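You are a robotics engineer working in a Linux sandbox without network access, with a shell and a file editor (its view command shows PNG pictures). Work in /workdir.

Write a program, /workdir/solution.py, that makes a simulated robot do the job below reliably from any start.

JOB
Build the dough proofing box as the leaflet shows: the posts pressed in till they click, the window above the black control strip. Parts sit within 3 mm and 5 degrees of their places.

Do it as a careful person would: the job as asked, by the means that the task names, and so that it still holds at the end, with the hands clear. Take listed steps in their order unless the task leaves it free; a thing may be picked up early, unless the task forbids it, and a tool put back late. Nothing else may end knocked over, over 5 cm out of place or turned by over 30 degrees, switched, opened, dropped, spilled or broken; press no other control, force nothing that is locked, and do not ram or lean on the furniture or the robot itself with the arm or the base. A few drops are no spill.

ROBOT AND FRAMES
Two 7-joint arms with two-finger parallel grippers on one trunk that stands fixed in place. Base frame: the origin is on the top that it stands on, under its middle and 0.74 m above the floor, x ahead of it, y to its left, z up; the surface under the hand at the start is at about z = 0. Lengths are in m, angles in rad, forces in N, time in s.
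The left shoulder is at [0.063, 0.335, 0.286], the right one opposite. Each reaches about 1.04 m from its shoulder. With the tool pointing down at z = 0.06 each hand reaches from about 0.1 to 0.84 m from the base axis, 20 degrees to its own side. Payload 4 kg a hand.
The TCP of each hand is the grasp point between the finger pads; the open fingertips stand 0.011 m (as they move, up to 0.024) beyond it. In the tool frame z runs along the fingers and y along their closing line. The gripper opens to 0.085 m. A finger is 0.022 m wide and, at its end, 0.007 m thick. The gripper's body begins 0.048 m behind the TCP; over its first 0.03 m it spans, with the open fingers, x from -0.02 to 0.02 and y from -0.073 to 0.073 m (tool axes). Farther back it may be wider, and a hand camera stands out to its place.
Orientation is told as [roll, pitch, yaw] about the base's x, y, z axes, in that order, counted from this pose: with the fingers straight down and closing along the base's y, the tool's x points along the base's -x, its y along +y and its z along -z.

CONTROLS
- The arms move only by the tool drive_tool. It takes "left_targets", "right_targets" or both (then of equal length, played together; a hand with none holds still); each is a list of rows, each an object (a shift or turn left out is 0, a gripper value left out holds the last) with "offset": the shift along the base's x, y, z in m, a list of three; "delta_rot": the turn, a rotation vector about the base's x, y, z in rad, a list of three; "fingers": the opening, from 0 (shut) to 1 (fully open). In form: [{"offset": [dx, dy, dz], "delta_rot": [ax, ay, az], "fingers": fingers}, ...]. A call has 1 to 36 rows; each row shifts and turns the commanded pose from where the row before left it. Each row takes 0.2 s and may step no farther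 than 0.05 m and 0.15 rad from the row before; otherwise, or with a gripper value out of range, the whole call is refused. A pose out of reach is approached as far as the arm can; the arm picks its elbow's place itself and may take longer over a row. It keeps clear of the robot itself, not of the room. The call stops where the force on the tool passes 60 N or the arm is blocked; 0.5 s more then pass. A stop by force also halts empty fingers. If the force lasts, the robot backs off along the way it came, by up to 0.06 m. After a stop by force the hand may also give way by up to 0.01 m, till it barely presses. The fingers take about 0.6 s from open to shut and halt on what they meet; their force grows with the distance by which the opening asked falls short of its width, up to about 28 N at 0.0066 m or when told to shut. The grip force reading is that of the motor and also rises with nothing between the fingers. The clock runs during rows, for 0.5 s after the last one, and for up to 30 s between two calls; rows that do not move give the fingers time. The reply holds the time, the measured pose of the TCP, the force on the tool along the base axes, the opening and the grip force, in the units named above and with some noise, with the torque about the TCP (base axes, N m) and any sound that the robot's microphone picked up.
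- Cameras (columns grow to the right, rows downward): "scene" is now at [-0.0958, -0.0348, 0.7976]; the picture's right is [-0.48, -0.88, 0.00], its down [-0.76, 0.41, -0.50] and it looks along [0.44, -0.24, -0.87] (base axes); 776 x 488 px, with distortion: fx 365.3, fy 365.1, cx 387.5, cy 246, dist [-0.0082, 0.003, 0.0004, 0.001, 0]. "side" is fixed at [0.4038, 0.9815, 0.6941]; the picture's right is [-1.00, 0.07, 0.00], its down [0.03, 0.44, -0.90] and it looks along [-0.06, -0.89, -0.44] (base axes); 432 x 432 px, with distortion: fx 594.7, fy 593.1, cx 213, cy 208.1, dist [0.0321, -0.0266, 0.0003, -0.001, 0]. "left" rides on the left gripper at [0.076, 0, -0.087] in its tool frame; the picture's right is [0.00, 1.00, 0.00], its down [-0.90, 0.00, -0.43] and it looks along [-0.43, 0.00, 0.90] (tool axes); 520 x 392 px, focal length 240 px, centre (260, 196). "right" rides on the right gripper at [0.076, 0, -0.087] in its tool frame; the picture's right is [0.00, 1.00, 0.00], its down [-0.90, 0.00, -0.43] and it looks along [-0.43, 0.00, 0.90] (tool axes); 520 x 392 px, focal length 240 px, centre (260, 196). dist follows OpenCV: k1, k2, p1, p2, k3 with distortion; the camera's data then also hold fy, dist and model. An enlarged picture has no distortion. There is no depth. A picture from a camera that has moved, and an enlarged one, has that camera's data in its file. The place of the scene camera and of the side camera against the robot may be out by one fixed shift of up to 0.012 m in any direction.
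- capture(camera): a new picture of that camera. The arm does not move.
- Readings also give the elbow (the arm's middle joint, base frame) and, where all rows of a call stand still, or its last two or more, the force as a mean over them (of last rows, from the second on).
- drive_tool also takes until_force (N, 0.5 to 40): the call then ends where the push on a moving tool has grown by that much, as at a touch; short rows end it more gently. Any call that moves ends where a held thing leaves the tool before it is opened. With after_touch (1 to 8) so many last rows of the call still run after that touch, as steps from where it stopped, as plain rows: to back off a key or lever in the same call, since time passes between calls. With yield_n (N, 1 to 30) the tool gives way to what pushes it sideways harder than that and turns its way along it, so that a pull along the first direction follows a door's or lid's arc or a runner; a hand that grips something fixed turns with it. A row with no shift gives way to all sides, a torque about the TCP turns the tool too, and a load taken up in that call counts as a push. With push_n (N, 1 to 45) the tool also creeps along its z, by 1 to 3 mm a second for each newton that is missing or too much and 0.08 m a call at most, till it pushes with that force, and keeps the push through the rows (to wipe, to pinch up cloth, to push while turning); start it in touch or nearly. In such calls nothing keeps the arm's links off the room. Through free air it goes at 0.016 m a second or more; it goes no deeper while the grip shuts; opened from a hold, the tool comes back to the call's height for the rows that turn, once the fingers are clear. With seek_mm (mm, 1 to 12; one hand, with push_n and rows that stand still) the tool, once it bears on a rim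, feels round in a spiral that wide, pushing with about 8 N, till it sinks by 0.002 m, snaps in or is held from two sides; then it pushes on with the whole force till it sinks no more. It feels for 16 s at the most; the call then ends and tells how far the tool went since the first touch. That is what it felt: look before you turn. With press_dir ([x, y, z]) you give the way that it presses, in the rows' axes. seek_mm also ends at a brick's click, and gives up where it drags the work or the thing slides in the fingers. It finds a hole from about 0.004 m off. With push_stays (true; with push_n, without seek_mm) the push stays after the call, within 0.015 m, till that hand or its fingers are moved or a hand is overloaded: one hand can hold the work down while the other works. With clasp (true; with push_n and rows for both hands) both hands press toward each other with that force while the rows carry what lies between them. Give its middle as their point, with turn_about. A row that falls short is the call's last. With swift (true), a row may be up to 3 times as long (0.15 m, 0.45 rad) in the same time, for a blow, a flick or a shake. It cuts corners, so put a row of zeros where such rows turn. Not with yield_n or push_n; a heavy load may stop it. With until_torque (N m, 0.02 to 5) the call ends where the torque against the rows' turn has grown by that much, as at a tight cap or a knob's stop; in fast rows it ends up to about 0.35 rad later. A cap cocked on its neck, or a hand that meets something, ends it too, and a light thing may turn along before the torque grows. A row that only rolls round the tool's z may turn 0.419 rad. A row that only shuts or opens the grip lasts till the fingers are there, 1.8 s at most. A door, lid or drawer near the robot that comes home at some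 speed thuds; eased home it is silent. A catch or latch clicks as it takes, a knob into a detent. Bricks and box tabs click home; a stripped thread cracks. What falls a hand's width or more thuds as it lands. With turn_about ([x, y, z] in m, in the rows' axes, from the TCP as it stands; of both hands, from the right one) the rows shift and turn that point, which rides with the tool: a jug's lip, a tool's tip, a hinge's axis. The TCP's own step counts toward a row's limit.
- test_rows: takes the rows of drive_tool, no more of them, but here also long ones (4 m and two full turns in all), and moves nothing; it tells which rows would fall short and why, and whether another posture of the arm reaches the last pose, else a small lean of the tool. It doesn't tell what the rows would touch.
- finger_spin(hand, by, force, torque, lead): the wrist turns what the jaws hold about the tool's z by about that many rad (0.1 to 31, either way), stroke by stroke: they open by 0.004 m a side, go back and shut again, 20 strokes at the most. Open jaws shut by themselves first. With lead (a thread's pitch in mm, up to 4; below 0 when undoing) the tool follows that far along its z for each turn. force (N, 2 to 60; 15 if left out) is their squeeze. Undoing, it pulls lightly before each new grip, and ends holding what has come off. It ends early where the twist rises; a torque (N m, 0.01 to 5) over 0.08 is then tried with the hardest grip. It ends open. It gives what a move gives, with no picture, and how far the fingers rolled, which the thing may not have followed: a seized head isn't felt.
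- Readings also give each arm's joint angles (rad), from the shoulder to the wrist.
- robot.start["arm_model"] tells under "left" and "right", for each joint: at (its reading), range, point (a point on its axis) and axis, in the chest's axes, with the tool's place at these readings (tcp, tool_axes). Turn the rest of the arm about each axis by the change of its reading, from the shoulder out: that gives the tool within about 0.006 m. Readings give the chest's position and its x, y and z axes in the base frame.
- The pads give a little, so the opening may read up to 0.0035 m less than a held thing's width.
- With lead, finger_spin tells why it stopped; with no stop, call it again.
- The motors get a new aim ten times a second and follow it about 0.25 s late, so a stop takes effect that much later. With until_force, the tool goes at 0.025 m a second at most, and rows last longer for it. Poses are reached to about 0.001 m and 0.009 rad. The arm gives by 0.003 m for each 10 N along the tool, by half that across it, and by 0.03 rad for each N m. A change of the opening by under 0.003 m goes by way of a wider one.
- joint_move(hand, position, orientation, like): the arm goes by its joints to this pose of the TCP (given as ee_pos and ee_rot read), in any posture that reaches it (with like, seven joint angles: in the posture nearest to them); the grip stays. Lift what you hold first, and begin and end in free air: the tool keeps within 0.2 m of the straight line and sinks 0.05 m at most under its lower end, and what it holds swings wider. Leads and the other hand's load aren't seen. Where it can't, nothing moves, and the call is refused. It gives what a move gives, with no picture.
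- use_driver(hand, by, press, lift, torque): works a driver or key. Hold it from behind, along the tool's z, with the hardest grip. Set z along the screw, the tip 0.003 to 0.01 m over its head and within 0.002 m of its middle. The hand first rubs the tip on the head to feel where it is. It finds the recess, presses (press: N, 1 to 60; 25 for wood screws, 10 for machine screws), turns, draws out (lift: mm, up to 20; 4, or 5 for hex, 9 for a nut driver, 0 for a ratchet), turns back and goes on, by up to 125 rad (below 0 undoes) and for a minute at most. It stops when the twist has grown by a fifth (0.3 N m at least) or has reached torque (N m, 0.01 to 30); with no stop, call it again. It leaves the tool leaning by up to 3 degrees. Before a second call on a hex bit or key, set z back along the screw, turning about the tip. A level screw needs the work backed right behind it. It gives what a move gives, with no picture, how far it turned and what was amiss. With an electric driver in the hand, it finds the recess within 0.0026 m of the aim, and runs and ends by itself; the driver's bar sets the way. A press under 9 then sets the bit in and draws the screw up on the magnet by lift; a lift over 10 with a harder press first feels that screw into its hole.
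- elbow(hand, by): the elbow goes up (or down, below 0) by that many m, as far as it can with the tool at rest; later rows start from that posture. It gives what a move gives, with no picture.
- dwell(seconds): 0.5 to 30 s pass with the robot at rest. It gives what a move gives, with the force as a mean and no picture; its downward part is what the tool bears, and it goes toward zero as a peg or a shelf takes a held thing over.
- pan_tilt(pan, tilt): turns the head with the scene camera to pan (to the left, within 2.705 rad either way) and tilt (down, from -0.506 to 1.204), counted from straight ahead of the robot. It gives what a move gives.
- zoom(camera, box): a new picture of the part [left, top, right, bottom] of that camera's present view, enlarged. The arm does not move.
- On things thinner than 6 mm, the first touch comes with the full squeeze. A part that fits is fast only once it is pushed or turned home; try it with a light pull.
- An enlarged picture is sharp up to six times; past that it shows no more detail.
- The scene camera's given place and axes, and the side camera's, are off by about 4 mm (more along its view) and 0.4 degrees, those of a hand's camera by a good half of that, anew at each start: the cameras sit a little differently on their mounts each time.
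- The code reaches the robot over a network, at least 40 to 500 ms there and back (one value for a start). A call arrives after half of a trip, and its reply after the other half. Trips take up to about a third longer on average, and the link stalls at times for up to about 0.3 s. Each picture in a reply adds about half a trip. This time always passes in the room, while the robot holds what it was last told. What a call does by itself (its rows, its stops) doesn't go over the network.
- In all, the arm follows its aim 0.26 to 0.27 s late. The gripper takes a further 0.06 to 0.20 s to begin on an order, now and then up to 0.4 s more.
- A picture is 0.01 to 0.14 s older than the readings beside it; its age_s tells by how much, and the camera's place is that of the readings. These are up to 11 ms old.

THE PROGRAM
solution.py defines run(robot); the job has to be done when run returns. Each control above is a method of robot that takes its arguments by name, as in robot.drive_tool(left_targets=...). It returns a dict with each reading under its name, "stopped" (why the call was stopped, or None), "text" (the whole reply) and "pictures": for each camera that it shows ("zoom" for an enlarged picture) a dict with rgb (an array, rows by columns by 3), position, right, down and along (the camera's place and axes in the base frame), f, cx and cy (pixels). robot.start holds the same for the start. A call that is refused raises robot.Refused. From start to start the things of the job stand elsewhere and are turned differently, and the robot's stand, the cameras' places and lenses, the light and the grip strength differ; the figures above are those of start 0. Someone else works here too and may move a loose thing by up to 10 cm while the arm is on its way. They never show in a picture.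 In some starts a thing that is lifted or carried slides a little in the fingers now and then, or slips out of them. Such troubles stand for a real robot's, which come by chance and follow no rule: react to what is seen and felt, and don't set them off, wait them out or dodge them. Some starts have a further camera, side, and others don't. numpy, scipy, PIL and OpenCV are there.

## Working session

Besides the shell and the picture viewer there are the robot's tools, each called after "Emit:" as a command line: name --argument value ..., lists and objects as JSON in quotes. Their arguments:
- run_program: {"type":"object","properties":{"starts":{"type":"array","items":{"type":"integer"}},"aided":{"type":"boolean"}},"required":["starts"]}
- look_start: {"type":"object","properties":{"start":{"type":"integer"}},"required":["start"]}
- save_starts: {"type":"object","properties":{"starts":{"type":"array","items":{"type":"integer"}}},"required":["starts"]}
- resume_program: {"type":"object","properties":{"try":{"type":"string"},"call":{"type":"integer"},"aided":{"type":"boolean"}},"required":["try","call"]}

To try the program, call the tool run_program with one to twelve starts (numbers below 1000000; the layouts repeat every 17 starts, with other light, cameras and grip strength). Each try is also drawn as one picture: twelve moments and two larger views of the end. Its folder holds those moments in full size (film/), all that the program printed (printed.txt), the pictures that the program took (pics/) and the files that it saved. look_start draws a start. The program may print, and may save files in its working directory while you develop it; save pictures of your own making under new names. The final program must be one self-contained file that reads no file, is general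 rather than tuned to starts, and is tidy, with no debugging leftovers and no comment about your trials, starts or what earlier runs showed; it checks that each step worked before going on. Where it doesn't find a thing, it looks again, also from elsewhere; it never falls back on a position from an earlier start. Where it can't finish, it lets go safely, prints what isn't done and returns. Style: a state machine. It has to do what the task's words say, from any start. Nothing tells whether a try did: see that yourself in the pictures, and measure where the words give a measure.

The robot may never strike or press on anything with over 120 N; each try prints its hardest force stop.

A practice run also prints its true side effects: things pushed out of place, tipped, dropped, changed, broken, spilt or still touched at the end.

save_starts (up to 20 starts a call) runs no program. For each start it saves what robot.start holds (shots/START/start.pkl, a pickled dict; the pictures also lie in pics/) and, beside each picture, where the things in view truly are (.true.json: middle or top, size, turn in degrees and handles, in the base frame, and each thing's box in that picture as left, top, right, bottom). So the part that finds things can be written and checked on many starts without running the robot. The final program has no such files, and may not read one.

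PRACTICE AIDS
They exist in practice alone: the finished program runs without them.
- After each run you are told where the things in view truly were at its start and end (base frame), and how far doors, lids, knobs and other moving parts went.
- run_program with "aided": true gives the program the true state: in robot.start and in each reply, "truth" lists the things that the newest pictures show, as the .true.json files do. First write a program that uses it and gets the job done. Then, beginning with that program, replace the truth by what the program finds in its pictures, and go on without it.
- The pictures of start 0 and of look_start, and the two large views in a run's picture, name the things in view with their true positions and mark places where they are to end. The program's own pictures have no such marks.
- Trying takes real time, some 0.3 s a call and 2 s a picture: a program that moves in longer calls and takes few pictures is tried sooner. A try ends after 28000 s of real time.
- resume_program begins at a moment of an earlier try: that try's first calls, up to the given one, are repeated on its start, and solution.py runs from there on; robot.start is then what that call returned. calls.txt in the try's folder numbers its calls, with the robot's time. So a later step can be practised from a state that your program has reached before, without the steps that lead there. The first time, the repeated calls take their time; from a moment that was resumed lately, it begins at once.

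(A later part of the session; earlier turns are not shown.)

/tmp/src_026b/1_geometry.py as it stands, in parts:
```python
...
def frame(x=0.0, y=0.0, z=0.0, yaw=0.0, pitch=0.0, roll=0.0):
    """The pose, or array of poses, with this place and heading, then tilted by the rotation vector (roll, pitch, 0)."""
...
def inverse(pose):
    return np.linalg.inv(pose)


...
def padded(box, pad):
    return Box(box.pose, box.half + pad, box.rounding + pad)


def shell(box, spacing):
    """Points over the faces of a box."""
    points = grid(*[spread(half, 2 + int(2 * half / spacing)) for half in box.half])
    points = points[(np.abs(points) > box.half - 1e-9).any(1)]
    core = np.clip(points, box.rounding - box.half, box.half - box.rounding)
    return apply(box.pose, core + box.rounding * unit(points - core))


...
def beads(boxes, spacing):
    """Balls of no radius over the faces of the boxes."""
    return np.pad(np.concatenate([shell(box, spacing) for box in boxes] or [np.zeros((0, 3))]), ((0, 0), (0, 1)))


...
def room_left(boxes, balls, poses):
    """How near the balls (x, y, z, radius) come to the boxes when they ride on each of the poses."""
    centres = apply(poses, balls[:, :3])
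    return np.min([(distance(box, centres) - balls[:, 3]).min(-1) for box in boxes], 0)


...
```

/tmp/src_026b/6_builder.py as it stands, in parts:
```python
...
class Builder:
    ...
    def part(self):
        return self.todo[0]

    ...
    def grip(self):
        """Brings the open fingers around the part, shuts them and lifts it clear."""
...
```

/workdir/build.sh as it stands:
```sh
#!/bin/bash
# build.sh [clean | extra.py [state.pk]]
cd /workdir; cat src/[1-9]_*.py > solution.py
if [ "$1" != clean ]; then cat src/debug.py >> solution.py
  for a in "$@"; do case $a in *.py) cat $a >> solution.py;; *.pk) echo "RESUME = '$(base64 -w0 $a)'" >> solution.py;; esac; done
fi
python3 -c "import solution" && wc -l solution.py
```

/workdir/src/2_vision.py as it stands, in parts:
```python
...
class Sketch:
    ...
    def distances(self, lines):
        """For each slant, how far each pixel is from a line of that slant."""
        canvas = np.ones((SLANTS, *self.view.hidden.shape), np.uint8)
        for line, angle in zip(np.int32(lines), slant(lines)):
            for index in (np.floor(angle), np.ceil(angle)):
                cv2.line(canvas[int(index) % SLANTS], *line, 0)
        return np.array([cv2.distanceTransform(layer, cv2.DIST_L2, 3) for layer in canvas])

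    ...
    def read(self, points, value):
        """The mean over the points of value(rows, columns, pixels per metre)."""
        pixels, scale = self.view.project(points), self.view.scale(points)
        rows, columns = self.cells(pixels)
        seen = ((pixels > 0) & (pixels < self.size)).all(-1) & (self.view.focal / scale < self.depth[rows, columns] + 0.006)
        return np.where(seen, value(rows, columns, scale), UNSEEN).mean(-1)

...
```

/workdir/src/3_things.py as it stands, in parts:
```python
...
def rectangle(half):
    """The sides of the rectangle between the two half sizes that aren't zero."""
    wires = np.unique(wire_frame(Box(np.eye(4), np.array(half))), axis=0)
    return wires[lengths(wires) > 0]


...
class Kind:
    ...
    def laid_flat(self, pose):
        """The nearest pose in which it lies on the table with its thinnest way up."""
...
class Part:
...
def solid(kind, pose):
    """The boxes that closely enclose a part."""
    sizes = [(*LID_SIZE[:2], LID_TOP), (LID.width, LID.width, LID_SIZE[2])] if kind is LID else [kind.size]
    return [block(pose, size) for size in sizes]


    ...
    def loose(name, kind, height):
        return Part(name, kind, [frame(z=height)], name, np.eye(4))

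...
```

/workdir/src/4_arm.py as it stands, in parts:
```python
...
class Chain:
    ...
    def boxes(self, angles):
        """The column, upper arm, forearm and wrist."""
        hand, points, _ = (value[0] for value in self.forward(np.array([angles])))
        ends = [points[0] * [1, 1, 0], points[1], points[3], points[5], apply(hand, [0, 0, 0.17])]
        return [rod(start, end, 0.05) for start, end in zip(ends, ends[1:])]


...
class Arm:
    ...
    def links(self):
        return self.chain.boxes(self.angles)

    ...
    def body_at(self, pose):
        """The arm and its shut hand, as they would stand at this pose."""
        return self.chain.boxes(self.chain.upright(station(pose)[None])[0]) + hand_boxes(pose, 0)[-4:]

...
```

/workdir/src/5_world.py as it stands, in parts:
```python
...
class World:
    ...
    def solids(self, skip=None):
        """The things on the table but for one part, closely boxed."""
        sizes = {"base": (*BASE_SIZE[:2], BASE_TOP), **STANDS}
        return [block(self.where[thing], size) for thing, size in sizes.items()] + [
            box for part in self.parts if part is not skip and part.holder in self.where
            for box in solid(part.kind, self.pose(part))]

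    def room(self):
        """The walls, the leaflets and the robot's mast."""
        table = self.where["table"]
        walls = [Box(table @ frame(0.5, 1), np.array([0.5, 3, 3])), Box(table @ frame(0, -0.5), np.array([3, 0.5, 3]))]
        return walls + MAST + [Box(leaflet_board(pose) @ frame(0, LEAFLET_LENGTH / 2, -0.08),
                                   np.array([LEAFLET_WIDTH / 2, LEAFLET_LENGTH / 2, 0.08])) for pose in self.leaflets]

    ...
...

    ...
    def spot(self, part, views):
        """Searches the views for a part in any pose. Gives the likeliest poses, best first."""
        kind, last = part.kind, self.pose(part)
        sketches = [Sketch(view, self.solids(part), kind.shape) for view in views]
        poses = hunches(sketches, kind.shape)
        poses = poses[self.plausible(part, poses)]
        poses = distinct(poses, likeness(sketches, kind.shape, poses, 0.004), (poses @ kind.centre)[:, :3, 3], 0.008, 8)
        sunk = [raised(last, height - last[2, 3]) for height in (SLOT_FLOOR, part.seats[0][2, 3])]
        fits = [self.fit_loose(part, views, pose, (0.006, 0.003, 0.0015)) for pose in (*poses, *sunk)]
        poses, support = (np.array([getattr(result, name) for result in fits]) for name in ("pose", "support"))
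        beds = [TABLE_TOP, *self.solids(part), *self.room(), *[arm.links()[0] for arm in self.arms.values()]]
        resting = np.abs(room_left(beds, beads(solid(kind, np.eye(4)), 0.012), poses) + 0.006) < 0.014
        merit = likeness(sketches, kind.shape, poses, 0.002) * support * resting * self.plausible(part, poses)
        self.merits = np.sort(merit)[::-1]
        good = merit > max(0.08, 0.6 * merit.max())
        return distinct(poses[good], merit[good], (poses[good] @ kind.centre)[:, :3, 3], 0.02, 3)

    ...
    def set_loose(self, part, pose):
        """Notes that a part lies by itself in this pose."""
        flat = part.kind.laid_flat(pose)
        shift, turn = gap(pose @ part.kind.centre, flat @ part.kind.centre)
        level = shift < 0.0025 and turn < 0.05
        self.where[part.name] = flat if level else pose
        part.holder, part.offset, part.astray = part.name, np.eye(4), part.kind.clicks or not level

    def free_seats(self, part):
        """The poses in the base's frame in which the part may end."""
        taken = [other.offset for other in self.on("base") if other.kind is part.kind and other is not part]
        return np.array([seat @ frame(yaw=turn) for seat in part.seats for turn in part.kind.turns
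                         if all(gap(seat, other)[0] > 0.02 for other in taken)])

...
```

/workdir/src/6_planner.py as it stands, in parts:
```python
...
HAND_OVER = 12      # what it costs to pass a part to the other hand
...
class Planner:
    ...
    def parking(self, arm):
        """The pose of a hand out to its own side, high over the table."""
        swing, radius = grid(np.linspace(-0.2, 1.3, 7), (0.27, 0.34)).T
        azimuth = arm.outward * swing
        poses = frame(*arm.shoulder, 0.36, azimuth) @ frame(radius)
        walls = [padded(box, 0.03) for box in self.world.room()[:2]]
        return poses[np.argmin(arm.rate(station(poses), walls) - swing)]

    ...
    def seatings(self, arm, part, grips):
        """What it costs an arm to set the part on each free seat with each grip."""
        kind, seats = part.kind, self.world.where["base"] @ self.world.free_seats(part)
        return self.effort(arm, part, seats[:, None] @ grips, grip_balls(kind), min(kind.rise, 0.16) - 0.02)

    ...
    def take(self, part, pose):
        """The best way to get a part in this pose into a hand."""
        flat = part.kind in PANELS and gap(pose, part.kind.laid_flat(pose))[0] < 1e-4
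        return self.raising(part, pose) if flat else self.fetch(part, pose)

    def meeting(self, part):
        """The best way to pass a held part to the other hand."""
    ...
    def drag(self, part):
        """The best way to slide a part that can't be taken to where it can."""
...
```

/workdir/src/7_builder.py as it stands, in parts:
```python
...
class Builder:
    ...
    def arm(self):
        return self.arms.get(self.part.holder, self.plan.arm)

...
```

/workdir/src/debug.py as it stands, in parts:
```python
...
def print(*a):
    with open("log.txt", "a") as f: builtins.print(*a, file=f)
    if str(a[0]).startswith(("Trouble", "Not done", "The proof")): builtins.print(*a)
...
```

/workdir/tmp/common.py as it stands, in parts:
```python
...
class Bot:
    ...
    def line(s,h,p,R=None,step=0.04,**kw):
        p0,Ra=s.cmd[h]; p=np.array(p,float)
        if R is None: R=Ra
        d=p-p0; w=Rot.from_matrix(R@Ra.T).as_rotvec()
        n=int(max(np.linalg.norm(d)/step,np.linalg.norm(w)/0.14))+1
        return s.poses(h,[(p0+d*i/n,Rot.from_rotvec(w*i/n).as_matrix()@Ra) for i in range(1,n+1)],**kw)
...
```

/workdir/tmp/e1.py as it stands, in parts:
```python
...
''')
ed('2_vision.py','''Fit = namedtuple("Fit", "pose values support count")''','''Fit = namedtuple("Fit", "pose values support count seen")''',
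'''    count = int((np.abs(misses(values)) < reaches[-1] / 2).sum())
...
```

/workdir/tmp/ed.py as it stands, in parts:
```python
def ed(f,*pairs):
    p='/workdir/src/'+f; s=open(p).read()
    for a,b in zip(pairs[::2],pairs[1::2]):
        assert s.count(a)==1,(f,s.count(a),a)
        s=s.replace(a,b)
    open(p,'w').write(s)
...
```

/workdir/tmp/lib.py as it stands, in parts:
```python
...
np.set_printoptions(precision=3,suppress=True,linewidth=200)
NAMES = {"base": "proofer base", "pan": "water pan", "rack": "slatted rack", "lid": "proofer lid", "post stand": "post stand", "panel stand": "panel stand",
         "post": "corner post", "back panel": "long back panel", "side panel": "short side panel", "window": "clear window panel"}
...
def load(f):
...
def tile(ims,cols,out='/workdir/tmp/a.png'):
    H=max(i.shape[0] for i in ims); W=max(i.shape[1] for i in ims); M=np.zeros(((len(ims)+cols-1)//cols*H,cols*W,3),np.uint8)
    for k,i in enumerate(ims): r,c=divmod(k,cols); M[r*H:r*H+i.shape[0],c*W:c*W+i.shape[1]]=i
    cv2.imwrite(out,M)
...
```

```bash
                    self.calibrate_on(arm, thing)
        if not self.eyes.calibrated:
            raise Trouble("the base isn't where it was")
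        return self.choose

    # ------------------------------------------------------------ states: taking a part

    def choose(self):
        """Picks the way to get the next part into a hand."""
        if not self.todo:
            return self.finish
        self.spend_try()
        part = self.part
        self.plan = self.planner.take(part, self.world.pose(part))
        if self.plan.cost > 30 and part.holder == part.name:
            self.plan = cheapest([self.plan, self.planner.drag(part)])
        if self.plan is NO_PLAN:
            raise Stuck(f"no arm can take the {part.name} to its seat")
        return {Fetch: self.approach, Raising: self.back_up, Drag: self.drag}[type(self.plan)]

    def approach(self):
        """Brings the open hand up to the part. One that stands as it was set out is looked at twice on the way."""
        part, arm, world = self.part, self.arm, self.world
        kind, grip, planned = part.kind, self.plan.flip @ self.plan.grip, world.pose(part)
        if part.astray:
            self.travel(arm, planned @ grip @ frame(z=BACK_OFF), kind.gape)
            return self.grip
        proud = kind.size[2] - kind.grip_height
        self.travel(arm, raised(planned @ grip, kind.look_height), kind.gape)
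        for step in (raised(np.eye(4), proud + 0.04) @ grip, grip @ frame(z=proud + 0.032)):
            if not world.track(part.holder, self.eyes.look(arm.side, world.boxes(part.holder, 0.03))):
                return self.search
            shift, turn = gap(world.pose(part), planned)
            if shift > 0.035 or turn > 0.25:
                return self.choose
            arm.move(world.pose(part) @ step)
        return self.grip

    def grip(self):
        """Shuts the fingers on the part."""
        part, arm, grip = self.part, self.arm, self.plan.flip @ self.plan.grip
        if not self.close_on(arm, grip):
            return self.locate if part.astray or len(self.planner.failed) > 1 else self.choose
        self.take_over(arm, self.plan.grip, self.world.pose(part) @ grip)
        return self.lift

    def lift(self):
        """Lifts the part clear, and looks how it sits in the fingers."""
        self.arm.move(raised(self.arm.pose, 0.035), pace=0.25)
        self.check_hold()
        self.measure_hold()
        return self.carry

    # ------------------------------------------------------------ states: seating a part

    def carry(self):
        """Takes the part over the seat that suits its grip best, unless the other hand does better."""
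        part, arm = self.part, self.arm
        cost, index, _ = least(self.planner.seatings(arm, part, part.grip[None]))
        if part.kind.clicks and cost > HAND_OVER:
            meeting = self.planner.meeting(part)
            if meeting.cost + HAND_OVER < cost:
                self.plan = meeting
                return self.hand_over
        if np.isinf(cost):
            raise Stuck(f"the {arm.side} arm can't take the {part.name} to its seat")
        self.place, self.misses, self.nudge = self.world.free_seats(part)[index], 0, np.zeros(2)
        self.travel(arm, raised(self.hand_at_seat(), max(part.kind.entry + 0.034, 0.1) - self.place[2, 3]))
        return self.align

    def align(self):
        """Looks at the base and at how the part sits in the fingers, and holds the part just over its seat."""
        part, arm, world = self.part, self.arm, self.world
        if part.kind is not LID:
            result = world.measure("base", self.eyes.look(arm.side, world.boxes("base", 0.02)), doubt=0.001)
            if result.seen > 40 and result.support < 0.5:
                raise Trouble("the base isn't where it was")
            if result.seen > 40 and result.support > 0.85:
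                world.where["base"] = result.pose
        self.measure_hold()
        self.aim = (arm, self.hand_at_seat())
        hover = raised(self.hand_at_seat(), part.kind.entry + HOVER - self.place[2, 3])
        arm.move(raised(self.hand_at_seat(), self.height_over_seat()), pace=0.5)
        if not arm.move(hover, pace=0.1, until_force=LIGHT_TOUCH):
            arm.settle(hover)
        self.check_hold()
        return self.seat

    def seat(self):
        """Lowers the part by touch till it rests on its seat. A post that bears on its socket's rim feels its way in."""
        part, arm, target = self.part, self.arm, self.hand_at_seat()
        inside = max(part.kind.entry - 0.008 - self.place[2, 3], 0)
        stopped = arm.move(raised(target, inside), pace=0.025, until_force=part.kind.push)
        for height in [*np.arange(inside - 0.03, 0.01, -0.03), -0.005]:
            stopped = stopped or arm.move(raised(target, height), pace=0.12 if height > 0 else 0.04,
                                          until_force=2 * part.kind.push)
        self.check_hold()
        if self.height_over_seat() > part.kind.slack and not self.link.clicked:
            self.measure_hold()
        if self.height_over_seat() > part.kind.slack and not self.link.clicked and part.kind is POST:
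            self.link.call("drive_tool", **{f"{arm.side}_targets": [{}] * 2}, push_n=14, seek_mm=4, press_dir=[0, 0, -1])
            self.check_hold()
        if self.link.clicked or self.height_over_seat() < part.kind.slack:
            return self.press if part.kind.clicks else self.release
        return self.retry

    def press(self):
        """Presses the part home till it clicks."""
        for force in (15, 25, 38):
            if not self.link.clicked:
                self.arm.touch((0, 0, -0.006 - 0.0003 * force), force)
        self.check_hold()
        return self.release if self.link.clicked or self.part.kind is not POST else self.retry

    def retry(self):
        """Lifts a part that didn't go in and shifts the aim: for a panel, away from the end that bears."""
        part, arm = self.part, self.arm
        self.misses += 1
        twist = 0
        if part.kind in PANELS:
            pose, before = self.world.pose(part), arm.load()
            arm.move(raised(arm.pose, -0.0015))
            force, torque = arm.load() - before
            twist = (torque + np.cross((arm.pose - pose)[:3, 3], force)) @ pose[:3, 1]
            D.twist = (twist, force @ pose[:3, :3])
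        arm.move(raised(arm.pose, part.kind.entry + 0.034 - self.world.pose(part)[2, 3]), pace=0.3)
        self.check_hold()
        if self.misses == len(NUDGES):
            raise Trouble(f"the {part.name} won't go in")
        self.nudge = self.nudge + [0.0017 * np.sign(twist), 0] if abs(twist) > 0.1 else NUDGES[self.misses]
        return self.align

    def release(self):
        """Lets go of the seated part and draws the hand away."""
        part, arm = self.part, self.arm
        arm.set_fingers(part.kind.gape)
        self.plan = self.plan._replace(arm=arm)
        part.holder, part.offset = "base", self.place
        self.draw_back(arm, part.kind.look_height - 0.04)
        return self.check

    def check(self):
        """Looks whether a part that hasn't clicked sits on its seat."""
        part, world = self.part, self.world
        view = self.eyes.look(self.arm.side, world.boxes("base", 0.02))
        if part.kind is not LID:
            world.track("base", view)
        if self.link.clicked:
            return self.next_part
        seated = world.pose(part)
        result = fit([view], part.kind.edges, lambda v, _: seated @ frame(*v), (0.003, 0.003, 0.0005, 0.03),
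                     (0.005, 0.003, 0.0015), world.screens(part.name))
        if result.support > 0.6 and np.less(gap(result.pose, seated), (0.0025, 0.07)).all():
            return self.next_part
        return self.locate

    def next_part(self):
        self.todo.pop(0)
        self.tries, self.planner.failed, self.link.clicked = 0, [], False
        return self.choose

    # ------------------------------------------------------------ states: a part that has gone astray

    def lost(self):
        """Takes the hand that has lost its part up."""
        arm = self.arm
        self.world.set_loose(self.part, self.world.pose(self.part))
        arm.move(raised(arm.pose, max(0.3 - arm.pose[2, 3], 0)), fingers=self.part.kind.gape)
        return self.locate

    def locate(self):
        """Finds the part in whatever pose it lies: around where it last was, then all over the table."""
        part, world, planner = self.part, self.world, self.planner
        last = world.pose(part)
        world.set_loose(part, last)
        near = (last @ part.kind.centre)[:3, 3] * [1, 1, 0]
        for point in [near, *self.lookout_points(near)]:
            views = self.look_around(planner.viewer(point, 0.37), point, 0.37)
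            for pose in world.spot(part, views) if len(views) > 2 else ():
                middle = (pose @ part.kind.centre)[:3, 3]
                height = max(0.35 - middle[2], 0.25)
                views = self.look_around(planner.viewer(middle, height), middle, height, [block(pose, part.kind.size, 0.02)])
                if len(views) > 1 and world.confirm(part, views, pose):
                    seat = world.seat_under(part)
                    if seat is None or part.kind is POST and not self.link.clicked:
                        return self.choose
                    del world.where[part.name]
                    part.holder, part.offset = "base", seat
                    return self.next_part
        raise Stuck(f"can't find the {part.name}")

    def drag(self):
        """Presses the shut fingers on the part and slides it over the table."""
        arm, start = self.arm, self.plan.start
        self.travel(arm, raised(start, 0.03), 0)
        self.aim = (arm, start)
        if arm.touch((0, 0, -0.055), LIGHT_TOUCH):
            arm.move(frame(*self.plan.shift) @ arm.pose, pace=0.25, push_n=6, press_dir=[0, 0, -1])
            self.world.where[self.part.name] = frame(*(arm.pose - start)[:2, 3]) @ self.world.pose(self.part)
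        self.planner.failed.append(self.aim)
        arm.move(raised(arm.pose, 0.05))
        return self.locate

    def back_up(self):
        """Sets one hand's fingers on the table behind a flat panel, and with the other's pushes it against them."""
        arm, stop, hinge = self.arm, self.arm.other, self.plan.hinge
        self.travel(stop, raised(self.plan.backstop, 0.02), 0)
        stop.touch((0, 0, -0.026), LIGHT_TOUCH)
        stop.move(raised(stop.pose, -0.001))
        beside = hinge.lifter(0, 0, 0.008)
        self.travel(arm, raised(beside, 0.03), 0, alone=False)
        self.aim = (arm, beside)
        arm.settle(raised(beside, 0.007))
        if arm.touch((0, 0, -0.011), 2) and arm.pose[2, 3] < beside[2, 3] + 0.003:
            arm.settle(raised(arm.pose, 0.0008))
            if arm.touch(-0.04 * hinge.pose[:3, 1], 4):
                shift = frame(*(arm.pose - hinge.lifter(0, 0))[:3, 3])
                self.plan = self.plan._replace(hinge=hinge._replace(pose=shift @ hinge.pose))
                return self.tip_up
        return self.let_lie

    def tip_up(self):
        """Lifts the panel's edge in an arc, pressing it toward the fingers that stop it."""
        arm, hinge = self.arm, self.plan.hinge
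        for last, step in zip(TIPPING, TIPPING[1:]):
            miss = (arm.pose - hinge.lifter(*last))[:3, 3]
            if np.linalg.norm(miss) > 0.012:
                return self.let_lie
            arc = [station(frame(*miss) @ hinge.lifter(*angles)) for angles in between(last, step, 4)]
            toward = -(hinge.pose @ frame(roll=(last[0] + step[0]) / 2))[:3, 1]
            arm.drive([arc], pace=0.2, push_n=4, press_dir=toward.tolist(), push_stays=True)
        return self.catch

    def catch(self):
        """Opens the fingers, so that the tipped panel sinks between them, and grips it."""
        arm, target = self.arm, self.plan.hinge.catcher()
        arm.set_fingers(0.036)
        self.link.call("dwell", seconds=1)
        arm.move(target, pace=0.2)
        arm.set_fingers(0)
        if not self.holds(arm):
            return self.let_lie
        self.take_over(arm, self.plan.grip, target)
        self.draw_back(arm.other, 0.02)
        return self.lift

    def let_lie(self):
        """Takes both hands off a panel that didn't come up."""
        self.planner.failed.append(self.aim)
        for arm in (self.arm, self.arm.other):
            self.draw_back(arm, 0.02)
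        return self.locate

    def hand_over(self):
        """Passes the part to the other hand."""
        part, giver, plan = self.part, self.arm, self.plan
        self.spend_try()
        self.travel(giver, plan.giver_pose)
        self.measure_hold()
        grip = plan.flip @ plan.grip
        self.travel(plan.arm, self.world.pose(part) @ grip @ frame(z=BACK_OFF), part.kind.gape, alone=False)
        self.check_hold()
        if self.close_on(plan.arm, grip):
            self.take_over(plan.arm, plan.grip, self.world.pose(part) @ grip)
            giver.set_fingers(part.kind.gape)
            giver.move(giver.pose @ frame(z=BACK_OFF), pace=0.5)
        self.check_hold()
        self.measure_hold()
        return self.carry

    # ------------------------------------------------------------ states: other troubles, and the end

    def search(self):
        """Looks for a part, or its stand, that isn't where it was."""
        return self.locate if self.find([self.part.holder], self.world.pose(self.part)[:3, 3]) else self.choose

    def recover(self):
        """Looks at the base afresh after a step that failed, and takes the step up again."""
        world = self.world
        self.spend_try()
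        self.planner.failed.append(self.aim)
        point = world.where["base"][:3, 3]
        arm = self.planner.viewer(point, 0.42)
        self.travel(arm, self.planner.vantage(arm, point, 0.42)[1])
        if not world.track("base", self.eyes.look(arm.side, world.boxes("base", 0.05))):
            self.find(["base"], point)
        if self.part.holder in self.arms:
            return self.carry
        if self.part.astray or self.part.holder == "base":
            return self.locate
        return self.choose if self.eyes.calibrated else self.calibrate

    def give_up(self):
        """Sets down what a hand still holds."""
        if self.part.holder in self.arms:
            part, arm = self.part, self.arm
            with contextlib.suppress(Trouble):
                self.travel(arm, raised(self.planner.clearing(arm, part), 0.05))
            arm.touch((0, 0, -self.world.pose(part)[2, 3] - 0.01), LIGHT_TOUCH)
            arm.set_fingers(part.kind.gape)
            self.world.set_loose(part, self.world.pose(part))
            self.draw_back(arm, 0.08)
        return self.finish

    def finish(self):
        """Takes both hands away."""
        if "table" in self.world.where:
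            for arm in self.arms.values():
                self.park(arm)


def run(robot):
    builder = Builder(robot)
    builder.run(builder.survey)
EOF
cat > tmp/e2.py <<'EOF'
exec(open('/workdir/tmp/ed.py').read())
ed('4_arm.py','''    """The robot's controls, its latest readings and the sounds it has heard."""''','''    """The robot's controls, its latest readings, and whether it has heard a part click home."""''',
'''self.robot, self.readings, self.sounds = robot, robot.start, ""''','''self.robot, self.readings, self.clicked = robot, robot.start, False''',
'''        self.sounds += f" {reply.get('heard', '')}"
''','''        self.clicked |= "snap" in str(reply.get("heard"))
''')
ed('3_things.py','''    @property
    def clicks(self):
''','''    @property
    def rise(self):
        """How far above a grip the hand has to be able to stand."""
        return max(self.entry + 0.03, self.look_height) + 0.01

    @property
    def clicks(self):
''')
fn('5_world.py','loose','''
    def loose(self, skip=None):
        """What lies on the table, but for one part. Beyond the stands, and till they are found, anything may."""
        things = [thing for thing in self.where if thing not in ("table", skip and skip.name)]
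        known = all(stand in things for stand in STANDS)
        edge_y = max(self.where[stand][1, 3] for stand in STANDS) + 0.15 if known else -2
        unknown = Box(frame(0, edge_y + 2), np.array([2, 2, 0.18 if known else 0.28]))
        return [box for thing in things for box in self.boxes(thing)] + [unknown]

    def on_table(self, points):
        """Whether the points lie well within the table's front edge."""
        return apply(inverse(self.where["table"]), points)[..., 0] > 0.02 - TABLE_DEPTH
''')
s=open('/workdir/src/debug.py').read()
s=s.replace('plan=b.plan and (b.plan.arm.side, b.plan.grip, b.plan.seat))','plan=None)')
s=s.replace('nominal = self.arm.pose @ inverse(self.plan.grip)','nominal = self.arm.pose @ inverse(p.grip)')
s=s.replace('''        if name in ("choose", "lost", "recover", "experiment"): dump(self, name)''','''        if name in ("choose", "lost", "recover", "experiment", "locate", "carry", "hand_over"): dump(self, name)
        for f in globals().get("BEFORE", []): f(self, name)''')
i=s.index('        if name == "choose" and self.todo'); j=s.index('        return r',i)
s=s[:i]+'''        if name in ("choose", "carry") and self.todo and self.plan.arm and (name == "choose" or r.__name__ == "hand_over"):
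            print("    plan", type(self.plan).__name__, self.plan.arm.side, "cost %.2f" % self.plan.cost, *[k + fmt(v) for k, v in self.plan._asdict().items() if np.shape(v) == (4, 4) and k != "flip"] if type(self.plan) is not Raising else ("backstop", fmt(self.plan.backstop), "hinge", fmt(self.plan.hinge.pose), self.plan.hinge[1:]), getattr(self.plan, "shift", ""))
        if name == "carry" and r.__name__ == "align": print("    seat", fmt(self.place), "hand", fmt(self.arm.pose))
        if name in ("seat", "press") and self.part.holder in self.arms: print("    over seat %.1f" % (1e3 * self.height_over_seat()), self.link.clicked)
        if name == "retry": print("    nudge", self.nudge * 1e3, "twist", D.__dict__.get("twist"), "aim error", inverse(self.world.where["base"] @ self.place)[:2] @ self.world.pose(self.part)[:, 3] * 1e3)
        if name == "check":
            p = self.part; print("    placed", p.name, versus(p.name, self.world.pose(p), p.kind.size[2]), "fit %.2f/%d" % (D.fit.support, D.fit.count), np.round(D.fit.values * 1e3, 1))
'''+s[j:]
s=s.replace('''EXTRA = False
''','''@hook(Builder, "calibrate_on")
def _(old, self, arm, thing):
    r = old(self, arm, thing); print("    mount", arm.side, thing, r, "%.2f/%d" % (D.fit.support, D.fit.count), np.round(self.eyes.mounts[arm.side] * 1e3, 2), versus(thing, self.world.where[thing], height(self.world, thing))); return r
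@hook(World, "spot")
def _(old, self, part, views):
    r = old(self, part, views); print("    #%d spot" % D.n, np.round(self.merits[:4], 2), *[fmt(p @ part.kind.centre) + versus(part.name, p, part.kind.size[2]) for p in r]); return r
@hook(World, "confirm")
def _(old, self, part, views, pose):
    r = old(self, part, views, pose); p = D.fit.pose
    print("    #%d confirm" % D.n, r, "%.2f/%d" % (D.fit.support, D.fit.count), fmt(p @ part.kind.centre), "tilt %.0f" % np.degrees(tilt(p)), versus(part.name, p, part.kind.size[2]),
          ["%.2f" % groove_contrast(views, q) for q in (p, p @ POST.upended)] if part.kind is POST else ""); return r
EXTRA = False
''')
s=s.replace('''s = station(p); return "(%.4f %.4f %.4f y%.1f p%.1f)" % (*s[:3], np.degrees(s[3]), np.degrees(s[4]))''','''s = station(p); return "(%.4f %.4f %.4f y%.1f p%.1f" % (*s[:3], np.degrees(s[3]), np.degrees(s[4])) + (" r%.0f)" % np.degrees(s[5]) if abs(s[5]) > 0.03 else ")")''')
s=s.replace('''if not n.startswith("_")]:''','''if not n.startswith("_") and n != "next_part"]:''')
open('/workdir/src/debug.py','w').write(s)
s=open('/workdir/tmp/lib.py').read()
s=s.replace("    if d['plan']: b.plan=Plan(b.arms[d['plan'][0]],*d['plan'][1:3])\n","")
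open('/workdir/tmp/lib.py','w').write(s)
EOF
python3 tmp/e2.py; ./build.sh
cat > tmp/tl.py <<'EOF'
exec(open('/workdir/tmp/lib.py').read())
CASES=[('012_start41',180,202),('013_start54',153,175),('012_start46',402,423),('013_start36',232,253),('013_start43',62,83),('012_start46',40,62),('012_start46',83,106),('013_start55',40,62),('012_start45',66,89),('012_start45',105,126),('012_start45',142,163),('012_start36',242,265),('012_start38',344,366)]
def case(k,wide=True):
    r,a,b=CASES[k]
    L=[load(f) for f in sorted(glob.glob('/workdir/runs/%s/v*lost*'%r)) if a<=int(os.path.basename(f)[1:4])<=b]
    return [s for s in L if s.d['camera']!='scene' and (s.v.focal<260)==wide]
def truth(L):
    n=NAMES[L[0].part.name.rstrip(' 1234')]; T={}
    for s in L:
        for t in s.T:
            if t['name']==n: T[tuple(t['centre'])]=(t['centre'],t['yaw'],t['tilt'])
    return list(T.values())
def show(tag,pose,kind,T):
    m=(pose@kind.centre)[:3,3]; t=min(T,key=lambda t:np.linalg.norm(m-t[0])) if T else None
    print('   ',tag,m,'tilt %.0f'%np.degrees(tilt(pose)),t and (np.round((t[0]-m)*1e3,1),t[1:]))
if __name__=='__main__':
  ims=[]
  for k in eval(sys.argv[1]):
    L=case(k); s=L[-1]; w=s.w; part=s.part; kind=part.kind; w.where.setdefault(part.name,frame(0.4,0,0)); t0=time.time(); T=truth(L)
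    poses=w.spot(part,[x.v for x in L]); print(k,part.name,w.merits[:6],len(poses),'t%.1f'%(time.time()-t0))
    Z=[x.v for x in case(k,False)]
    for pose in poses:
        ok=w.confirm(part,Z,pose); p=w.pose(part) if ok else pose; f=w.fit_loose(part,Z,p,(0.002,0.001))
        show('%s %.2f/%d'%(ok,f.support,f.count)+(' %.2f %.2f'%tuple(groove_contrast(Z,q) for q in(p,p@POST.upended)) if kind is POST else ''),p,kind,T)
EOF
export OMP_NUM_THREADS=1; (python3 tmp/tl.py "range(6)" > tmp/o1.txt 2>&1 & python3 tmp/tl.py "range(6,13)" > tmp/o2.txt 2>&1; wait); cat tmp/o1.txt tmp/o2.txt
```

```text
2365 solution.py
numpy/_core/_methods.py:134: RuntimeWarning: overflow encountered in reduce
  ret = umr_sum(arr, axis, dtype, out, keepdims, where=where)
0 post 3 [0.237 0.223 0.175 0.175 0.13  0.127] 1 t6.1
    True 0.76/510 0.28 0.01 [0.406 0.303 0.01 ] tilt 90 (array([-0.7, -0.4,  0.2]), (-12.0, 90))
1 post 3 [0.261 0.119 0.025 0.024 0.    0.   ] 1 t7.8
    True 0.74/615 1.15 0.06 [0.483 0.096 0.068] tilt 0 (array([-1.8, -0.1,  0.3]), (159.0, 0))
2 window [0.227 0.198 0.191 0.141 0.11  0.09 ] 2 t7.8
    False 0.45/244 [ 0.161 -0.359  0.083] tilt 90 (array([ -8.2,   6.5, -13.2]), (143.0, 90))
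    False 0.53/67 [ 0.271 -0.47   0.088] tilt 165 (array([-117.9,  117.7,  -18.4]), (143.0, 90))
3 side panel 1 [0.444 0.441 0.419 0.414 0.188 0.182] 2 t8.5
    True 0.82/442 [0.36  0.428 0.065] tilt 4 (array([ 0.3,  0.4, -0.2]), (-81.0, 4))
    True 0.57/449 [0.362 0.428 0.092] tilt 176 (array([ -1.6,   0.1, -27.2]), (-81.0, 4))
4 rack [0.785 0.785 0.785 0.785 0.785 0.608] 2 t7.4
    True 0.99/1189 [ 0.404 -0.233  0.053] tilt 0 (array([0.4, 0.5, 1.1]), (96.0, 0))
    True 0.74/848 [ 0.372 -0.236  0.053] tilt 0 (array([31.6,  3.9,  1.3]), (96.0, 0))
5 pan [0.573 0.57  0.531 0.527 0.517 0.379] 1 t6.4
    True 0.75/339 [ 0.312 -1.048  0.008] tilt 0 (array([ 0.7,  0.6, -0. ]), (-87.0, 0))
numpy/_core/_methods.py:134: RuntimeWarning: overflow encountered in reduce
  ret = umr_sum(arr, axis, dtype, out, keepdims, where=where)
6 pan [0.704 0.697 0.696 0.695 0.657 0.621] 1 t4.7
    True 0.94/338 [ 0.341 -0.914  0.015] tilt 10 (array([ 0.3,  0.8, -0.1]), (-139.0, 9))
7 pan [0.49  0.481 0.476 0.4   0.286 0.283] 2 t5.4
    True 0.87/321 [ 0.382 -0.781  0.008] tilt 0 (array([ 1.4,  1.4, -0. ]), (-105.0, 0))
    True 0.75/183 [ 0.526 -0.505  0.043] tilt 63 (array([-142.9, -275. ,  -35.2]), (-105.0, 0))
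8 rack [0.711 0.71  0.71  0.709 0.709 0.574] 3 t5.5
    True 0.99/1194 [ 0.57  -0.624  0.015] tilt 0 (array([-0.6, -0.8,  0. ]), (-111.0, 0))
    True 0.83/983 [ 0.562 -0.644  0.015] tilt 0 (array([ 6.9, 18.9,  0. ]), (-111.0, 0))
    True 0.82/987 [ 0.577 -0.604  0.015] tilt 0 (array([ -8.2, -20.9,   0. ]), (-111.0, 0))
9 rack [0.719 0.719 0.717 0.716 0.598 0.563] 1 t5.0
    True 0.99/1130 [ 0.569 -0.624  0.015] tilt 0 (array([-1.,  0., -0.]), (-109.0, 0))
10 rack [0.701 0.701 0.7   0.592 0.557 0.545] 2 t5.7
    True 1.00/1140 [ 0.568 -0.623  0.015] tilt 0 (array([-0.2, -0.7, -0. ]), (-108.0, 0))
    True 0.83/946 [ 0.562 -0.642  0.015] tilt 0 (array([ 6.2, 18.5, -0. ]), (-108.0, 0))
11 post 4 [0.289 0.283 0.271 0.137 0.124 0.094] 1 t7.8
    True 0.75/540 1.01 0.24 [0.506 0.489 0.076] tilt 11 (array([0.7, 1. , 0.1]), (-179.0, 11))
12 window [0.397 0.351 0.228 0.195 0.194 0.165] 1 t8.5
    True 0.83/388 [ 0.108 -0.111  0.064] tilt 3 (array([-0.6, -1.5,  0.7]), (-82.0, 3))
```

```bash
cd /workdir; cat > tmp/e3.py <<'EOF'
exec(open('/workdir/tmp/ed.py').read())
ed('2_vision.py','''        return np.array([cv2.distanceTransform(layer, cv2.DIST_L2, 3) for layer in canvas])''','''        return np.minimum([cv2.distanceTransform(layer, cv2.DIST_L2, 3) for layer in canvas], 999)''')
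ed('5_world.py','''        resting = np.abs(room_left(beds, beads(solid(kind, np.eye(4)), 0.012), poses) + 0.006) < 0.014
''','''        room = room_left(beds, beads(solid(kind, np.eye(4)), 0.012), poses)
        resting = (room < 0.008) & (room > -0.002 - min(kind.entry - part.seats[0][2, 3], 0.018))
''')
EOF
python3 tmp/e3.py
cat > tmp/tp.py <<'EOF'
"""planner on random fallen poses: tp.py partname runs n"""
exec(open('/workdir/tmp/lib.py').read())
name=sys.argv[1]; rng=np.random.default_rng(1)
for r in sys.argv[2].split(','):
    F=sorted(glob.glob('/workdir/runs/%s/v*_%s_approach*'%(r,name)))
    if not F: continue
    s=load(F[0]); b,w,part=s.b,s.w,s.part; P=b.planner; kind=part.kind; b.eyes.calibrated={'left','right'}
    for a in b.arms.values(): P.at_rest[a.side]=[padded(x,0.017) for x in a.body_at(P.parking(a))]
    A,B=w.pose(part)[:2,3],w.where['base'][:2,3]; out=[]
    for k in range(int(sys.argv[3])):
        for _ in range(500):
            xy=A+(B-A)*rng.uniform(0,1)+rng.normal(0,0.08,2)
            pose=kind.laid_flat(frame(*xy,0,rng.uniform(-np.pi,np.pi),0,1.5*kind.clicks)@inverse(kind.centre))
            if room_left(w.solids(part)+w.room()+[a.links()[0] for a in b.arms.values()],beads(solid(kind,np.eye(4)),0.01),pose[None])[0]>0.001 and w.on_table(pose[:3,3]): break
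        w.set_loose(part,pose); t0=time.time(); p=P.take(part,pose); o='%s%.0f'%(type(p).__name__[0],p.cost)
        if p.arm: o+=p.arm.side[0]
        if p.cost>30: d=P.drag(part); o+='/D%.0f'%d.cost+('(%.2f)'%np.linalg.norm(d.shift) if d.arm else '')
        if p.arm and P.seatings(p.arm,part,p.grip[None]).min()>HAND_OVER:
            w.where.pop(part.name); part.holder,part.grip,part.offset=p.arm.side,p.grip,inverse(p.grip); m=P.meeting(part); o+='/M%.0f'%m.cost
        out.append(o+' %.0fs'%(time.time()-t0))
    print(r,' | '.join(out),flush=True)
EOF
export OMP_NUM_THREADS=1; R=011_start0,011_start1,011_start10,011_start12,011_start3,011_start4,011_start6; (timeout 500 python3 tmp/tp.py post3 $R 8 > tmp/o1.txt 2>&1 & timeout 500 python3 tmp/tp.py sidepanel1 $R 6 > tmp/o2.txt 2>&1; wait); cat tmp/o1.txt tmp/o2.txt
```

```text
011_start0 F9r 1s | F23l/M4 3s | F13l 1s | F13l 1s | F12r 1s | F11r 1s | F16r 1s | F17r 1s
011_start1 F12r 1s | F15r 1s | F14r 0s | F9l 0s | F10r 1s | Finf/D28(0.13) 4s | F26r/M4 3s | F10l 0s
011_start10 F16r 0s | Finf/D31(0.04) 3s | F11r 1s | F16l 0s | F13r 1s | F11r 0s | F25l/M4 3s | Finf/D31(0.12) 1s
011_start12 F11l 1s | Finf/D22(0.04) 2s | F14r 0s | F13r 1s | F29l/M5 3s | Finf/Dinf 1s | F10r 1s | F11r 0s
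011_start3 F14l 1s | F24l/M4 4s | F18l 0s | F12r 0s | F13r 0s | F13r 0s | F13r 1s | F13r 0s
011_start12 Finf/D60(0.06) 2s | R46r/D56(0.06)/M10 7s | Finf/D60(0.06) 3s | Finf/D61(0.18) 2s | R47r/D60(0.09)/M10 4s | R44r/Dinf/M10 3s
011_start3 R6r 1s | R7l 1s | Finf/D33(0.09) 3s | Finf/D28(0.09) 5s | Finf/D17(0.14) 5s | R21l/M4 4s
```

```bash
cd /workdir; python3 - <<'EOF'
s=open('tmp/tp.py').read()
s=s.replace("""'/workdir/runs/%s/v*_%s_approach*'%(r,name)""","""'/workdir/runs/%s/v*_pan_approach*'%r""").replace("b,w,part=s.b,s.w,s.part;","""b,w=s.b,s.w
    for part in w.parts:
        if part.name.replace(' ','')==name: break
        w.where.pop(part.name,None); part.offset=w.free_seats(part)[0]; part.holder='base'
    """).replace("\n     P=","\n    P=")
s=s.replace("        if p.cost>30:","""        if len(sys.argv)>4: print(np.round(xy,2),'yaw %.0f'%np.degrees(np.arctan2(pose[1,0],pose[0,0])),o,'base',np.round(B,2),'room %.3f'%room_left(w.solids(part)+w.room(),beads(solid(kind,np.eye(4)),0.01),pose[None])[0])
        if p.cost>30:""")
open('tmp/tp.py','w').write(s)
EOF
export OMP_NUM_THREADS=1; (timeout 500 python3 tmp/tp.py sidepanel1 011_start0,011_start1,011_start10,011_start2,011_start4 5 v > tmp/o1.txt 2>&1 & timeout 500 python3 tmp/tp.py window 011_start5,011_start6,011_start7,011_start8,011_start9 5 > tmp/o2.txt 2>&1; wait); cat tmp/o1.txt tmp/o2.txt
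```

```text
[ 0.03 -0.13] yaw 97 Finf base [ 0.26 -0.25] room 0.016
[ 0.42 -0.13] yaw -24 Finf base [ 0.26 -0.25] room 0.022
[ 0.09 -0.19] yaw -19 Finf base [ 0.26 -0.25] room 0.003
[ 0.43 -0.13] yaw 105 R21r base [ 0.26 -0.25] room 0.004
[ 0.09 -0.12] yaw 170 Finf base [ 0.26 -0.25] room 0.007
011_start0 Finf/D23(0.04) 2s | Finf/D21(0.04) 3s | Finf/D32(0.04) 2s | R21r/M4 4s | Finf/D60(0.06) 1s
[0.13 0.12] yaw 161 Finf base [ 0.31 -0.05] room 0.005
[0.28 0.49] yaw 109 R11l base [ 0.31 -0.05] room 0.078
[0.17 0.12] yaw -16 Finf base [ 0.31 -0.05] room 0.004
[0.18 0.11] yaw -179 Finf base [ 0.31 -0.05] room 0.005
[0.17 0.08] yaw 126 Finf base [ 0.31 -0.05] room 0.009
011_start1 Finf/D31(0.09) 4s | R11l 2s | Finf/D31(0.13) 3s | Finf/D32(0.13) 4s | Finf/D60(0.06) 3s
[ 0.11 -0.22] yaw -33 R24l base [ 0.34 -0.35] room 0.021
[ 0.18 -0.23] yaw -139 Finf base [ 0.34 -0.35] room 0.003
[ 0.15 -0.21] yaw 4 Finf base [ 0.34 -0.35] room 0.004
[ 0.16 -0.25] yaw 26 Finf base [ 0.34 -0.35] room 0.003
[ 0.44 -0.6 ] yaw -75 R21r base [ 0.34 -0.35] room 0.087
011_start10 R24l/M4 3s | Finf/D61(0.04) 2s | Finf/D63(0.04) 3s | Finf/Dinf 1s | R21r/M5 5s
[0.17 0.41] yaw -59 Finf base [0.28 0.22] room 0.003
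[0.26 0.56] yaw -76 R12l base [0.28 0.22] room 0.005
[0.43 0.07] yaw 27 R21l base [0.28 0.22] room 0.021
[0.09 0.16] yaw -74 Finf base [0.28 0.22] room 0.006
[0.1  0.19] yaw 4 Finf base [0.28 0.22] room 0.002
011_start2 Finf/Dinf 4s | R12l 1s | R21l/M4 4s | Finf/D17(0.04) 3s | Finf/D61(0.06) 3s
[0.15 0.15] yaw 161 R20r base [ 0.28 -0.35] room 0.057
[0.21 0.08] yaw -133 R10l base [ 0.28 -0.35] room 0.022
[-0.02 -0.18] yaw -87 Finf base [ 0.28 -0.35] room 0.050
[-0.03 -0.15] yaw 150 Finf base [ 0.28 -0.35] room 0.026
[ 0.39 -0.54] yaw -104 Finf base [ 0.28 -0.35] room 0.022
011_start4 R20r/M4 5s | R10l 1s | Finf/D63(0.04) 4s | Finf/Dinf 1s | Finf/D60(0.16) 14s
011_start5 Finf/D19(0.04) 6s | Finf/D36(0.11) 4s | Finf/D24(0.08) 7s | R7r 1s | R9r 1s
011_start6 R10r 1s | Finf/D62(0.04) 3s | Finf/D19(0.04) 5s | R19r/M4 4s | Finf/D62(0.04) 2s
011_start7 Finf/D61(0.04) 2s | R18l/M4 5s | R18l/M4 5s | Finf/D67(0.04) 7s | Finf/Dinf 1s
011_start8 R18r/M4 5s | Finf/D31(0.06) 2s | R18r/M4 4s | R19l/M4 5s | R10r 1s
011_start9 Finf/D28(0.08) 8s | Finf/D26(0.06) 12s | R27l/M4 4s | R18r/M4 5s | Finf/D59(0.04) 7s
```

```bash
cd /workdir; cat > tmp/mp.py <<'EOF'
exec(open('/workdir/tmp/lib.py').read())
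ims=[]
for r in ['011_start%d'%k for k in (0,1,2,3,4,5,6,7,8,9,10,12)]+['013_start49','012_start47','012_start48','013_start50','012_start45']:
    F=sorted(glob.glob('/workdir/runs/%s/v*_pan_approach*'%r))
    if not F: continue
    s=load(F[0]); w=s.w; img=np.full((200,380,3),255,np.uint8)
    def px(p): return np.int32(np.column_stack([(0.8-p[:,1])*200,(0.85-p[:,0])*200]))
    def dr(b,c): cv2.polylines(img,[cv2.convexHull(px(shell(b,0.05)))],True,c,1)
    for b in w.room()+[a.links()[0] for a in s.b.arms.values()]: dr(b,(120,120,120))
    for t,c in (('base',(0,0,255)),('lid',(255,0,0)),('post stand',(0,150,0)),('panel stand',(200,0,200)),('pan',(200,200,200)),('rack',(200,200,200))):
        dr(w.boxes(t)[0],c)
    dr(w.loose()[-1],(0,200,200)); cv2.line(img,(0,179),(380,179),(0,0,0)); cv2.putText(img,r[4:],(3,195),0,0.45,(0,0,0),1); cv2.rectangle(img,(0,0),(379,199),(0,0,0)); ims.append(img)
tile(ims,4)
EOF
python3 tmp/mp.py
```

```text
(no output)
```

View /workdir/tmp/a.png

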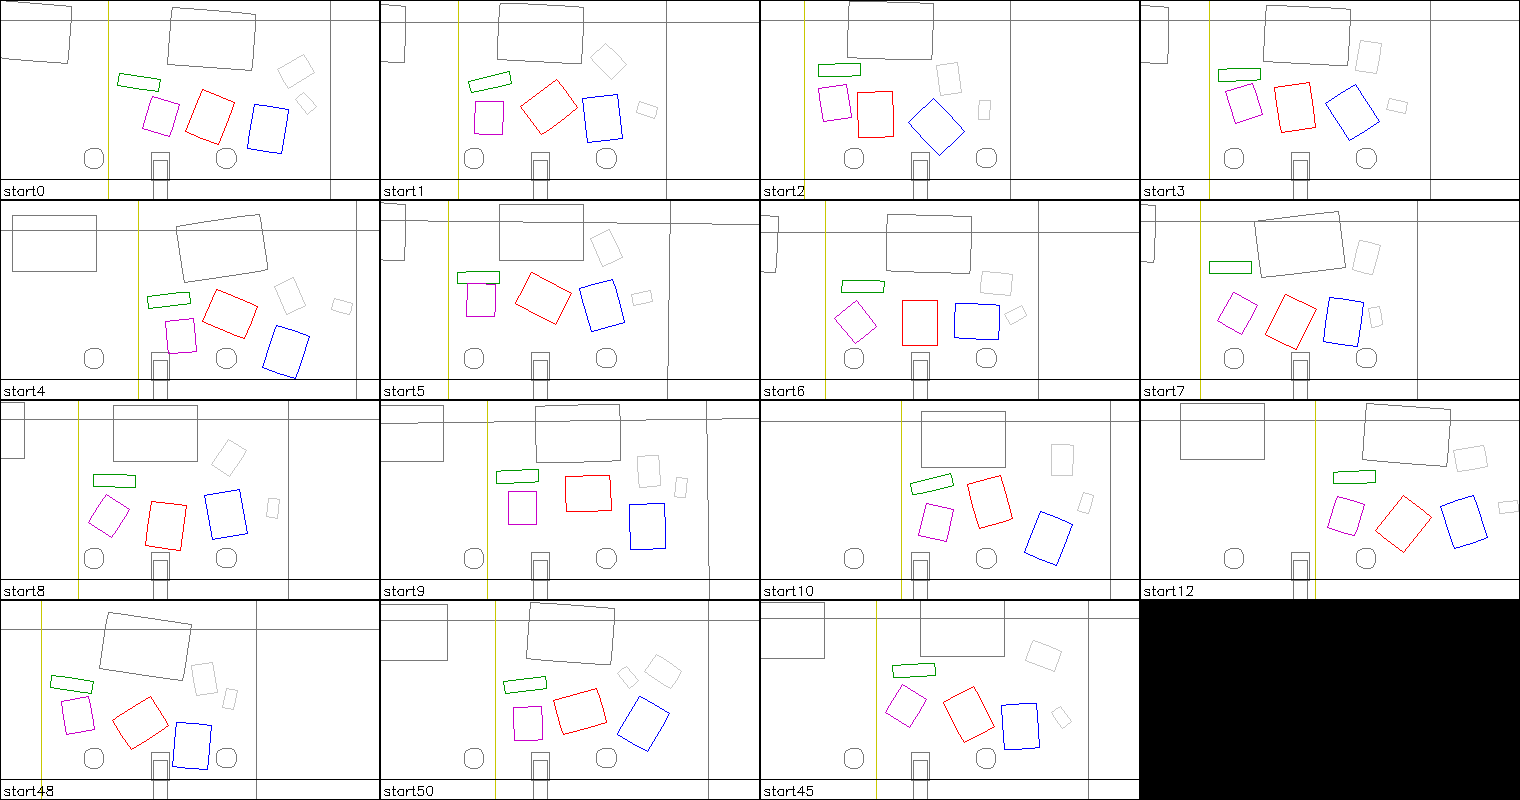

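```bash
cd /workdir; ./build.sh
```

```text
2366 solution.py
```

Emit:
run_program --starts '[41]' --aided true

```text
start 41: the program ran to its end; ended at 692 s after 366 calls; force stops 0; side effects: none; picture: runs/027_start41/film.png
truly, at the start (base frame, m): proofer base middle [0.241, 0.046, 0.02], turned -27.0 degrees; water pan middle [0.272, -0.383, 0.008], turned 11.0 degrees; slatted rack middle [0.573, -0.339, 0.015], turned 168.0 degrees; proofer lid middle [0.248, -0.224, 0.019], turned 172.0 degrees; clear window panel middle [0.237, 0.337, 0.065], turned -121.0 degrees; short side panel middle [0.273, 0.315, 0.065], turned -121.0 degrees; short side panel middle [0.309, 0.294, 0.065], turned -121.0 degrees; long back panel middle [0.345, 0.272, 0.065], turned -121.0 degrees; corner post middle [0.519, 0.424, 0.076], turned -89.0 degrees; corner post middle [0.519, 0.369, 0.076], turned -89.0 degrees; corner post middle [0.52, 0.314, 0.076], turned -89.0 degrees; corner post middle [0.521, 0.259, 0.076], turned -89.0 degrees; post stand middle [0.52, 0.341, 0.013], turned -89.0 degrees; crank knob middle [0.469, 0.5, 0.021], turned 90.0 degrees; spindle middle [0.479, 0.595, 0.085], turned -90.0 degrees; panel stand middle [0.291, 0.305, 0.015], turned -121.0 degrees
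truly, at the end (base frame, m): proofer base middle [0.24, 0.046, 0.02], turned -27.0 degrees; water pan middle [0.24, 0.046, 0.042], turned 153.0 degrees; slatted rack middle [0.241, 0.045, 0.049], turned -27.0 degrees; proofer lid middle [0.239, 0.046, 0.16], turned 153.0 degrees; clear window panel middle [0.209, -0.017, 0.091], turned -27.0 degrees; short side panel middle [0.325, 0.003, 0.091], turned 63.0 degrees; short side panel middle [0.156, 0.089, 0.091], turned 63.0 degrees; long back panel middle [0.271, 0.108, 0.091], turned 153.0 degrees; corner post middle [0.124, 0.026, 0.082], turned 153.0 degrees; corner post middle [0.186, 0.151, 0.082], turned 153.0 degrees; corner post middle [0.293, -0.06, 0.082], turned 153.0 degrees; corner post middle [0.356, 0.065, 0.082], turned 153.0 degrees; cone burr middle [0.269, 0.68, 0.012], turned -90.0 degrees; ring burr middle [0.279, 0.59, 0.01], turned -90.0 degrees; feed worm middle [0.279, 0.51, 0.016], turned -90.0 degrees; bearing bush middle [0.359, 0.735, 0.016], turned -90.0 degrees
The proofing box is built.
```

```bash
cd /workdir; cat > tmp/sm.sh <<'EOF'
#!/bin/bash
# sm.sh run-prefix: the notable lines of each try
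for d in /workdir/runs/$1*; do echo "== $(basename $d)"; grep -h "Trouble\|Not done\|Traceback\|Error\|RETRY\|LOST\|LOCATE\|spot\|confirm\|plan [RDM]\|mount.*False\|RECOVER\|SEARCH\|LET_LIE\|INJECT${2:+\|$2}" $d/log.txt | sed -e 's/TRUE-EST/TE/g; s/ real=[0-9]*//; s/ t=[0-9]*//; s/ p-\?0.0)/)/g; s/  */ /g; s/\(\.[0-9]\{3\}\)[0-9]/\1/g' | cut -c1-175; done
EOF
chmod +x tmp/sm.sh; tmp/sm.sh 027 "mount\|plan F.*cost [0-9][0-9]"
```

```text
== 027_start41
 mount left base True 1.00/799 [ 1.28 1.28 2.57 1.17 -1.06 2.29] TE(-0.4 0.8 0.5 y-0.2 tilt0)
 mount right base True 0.98/689 [-0.48 -0.95 1.44 4.51 -2.86 1.92] TE(0.4 0.2 0.5 y-0.1 tilt0)
```

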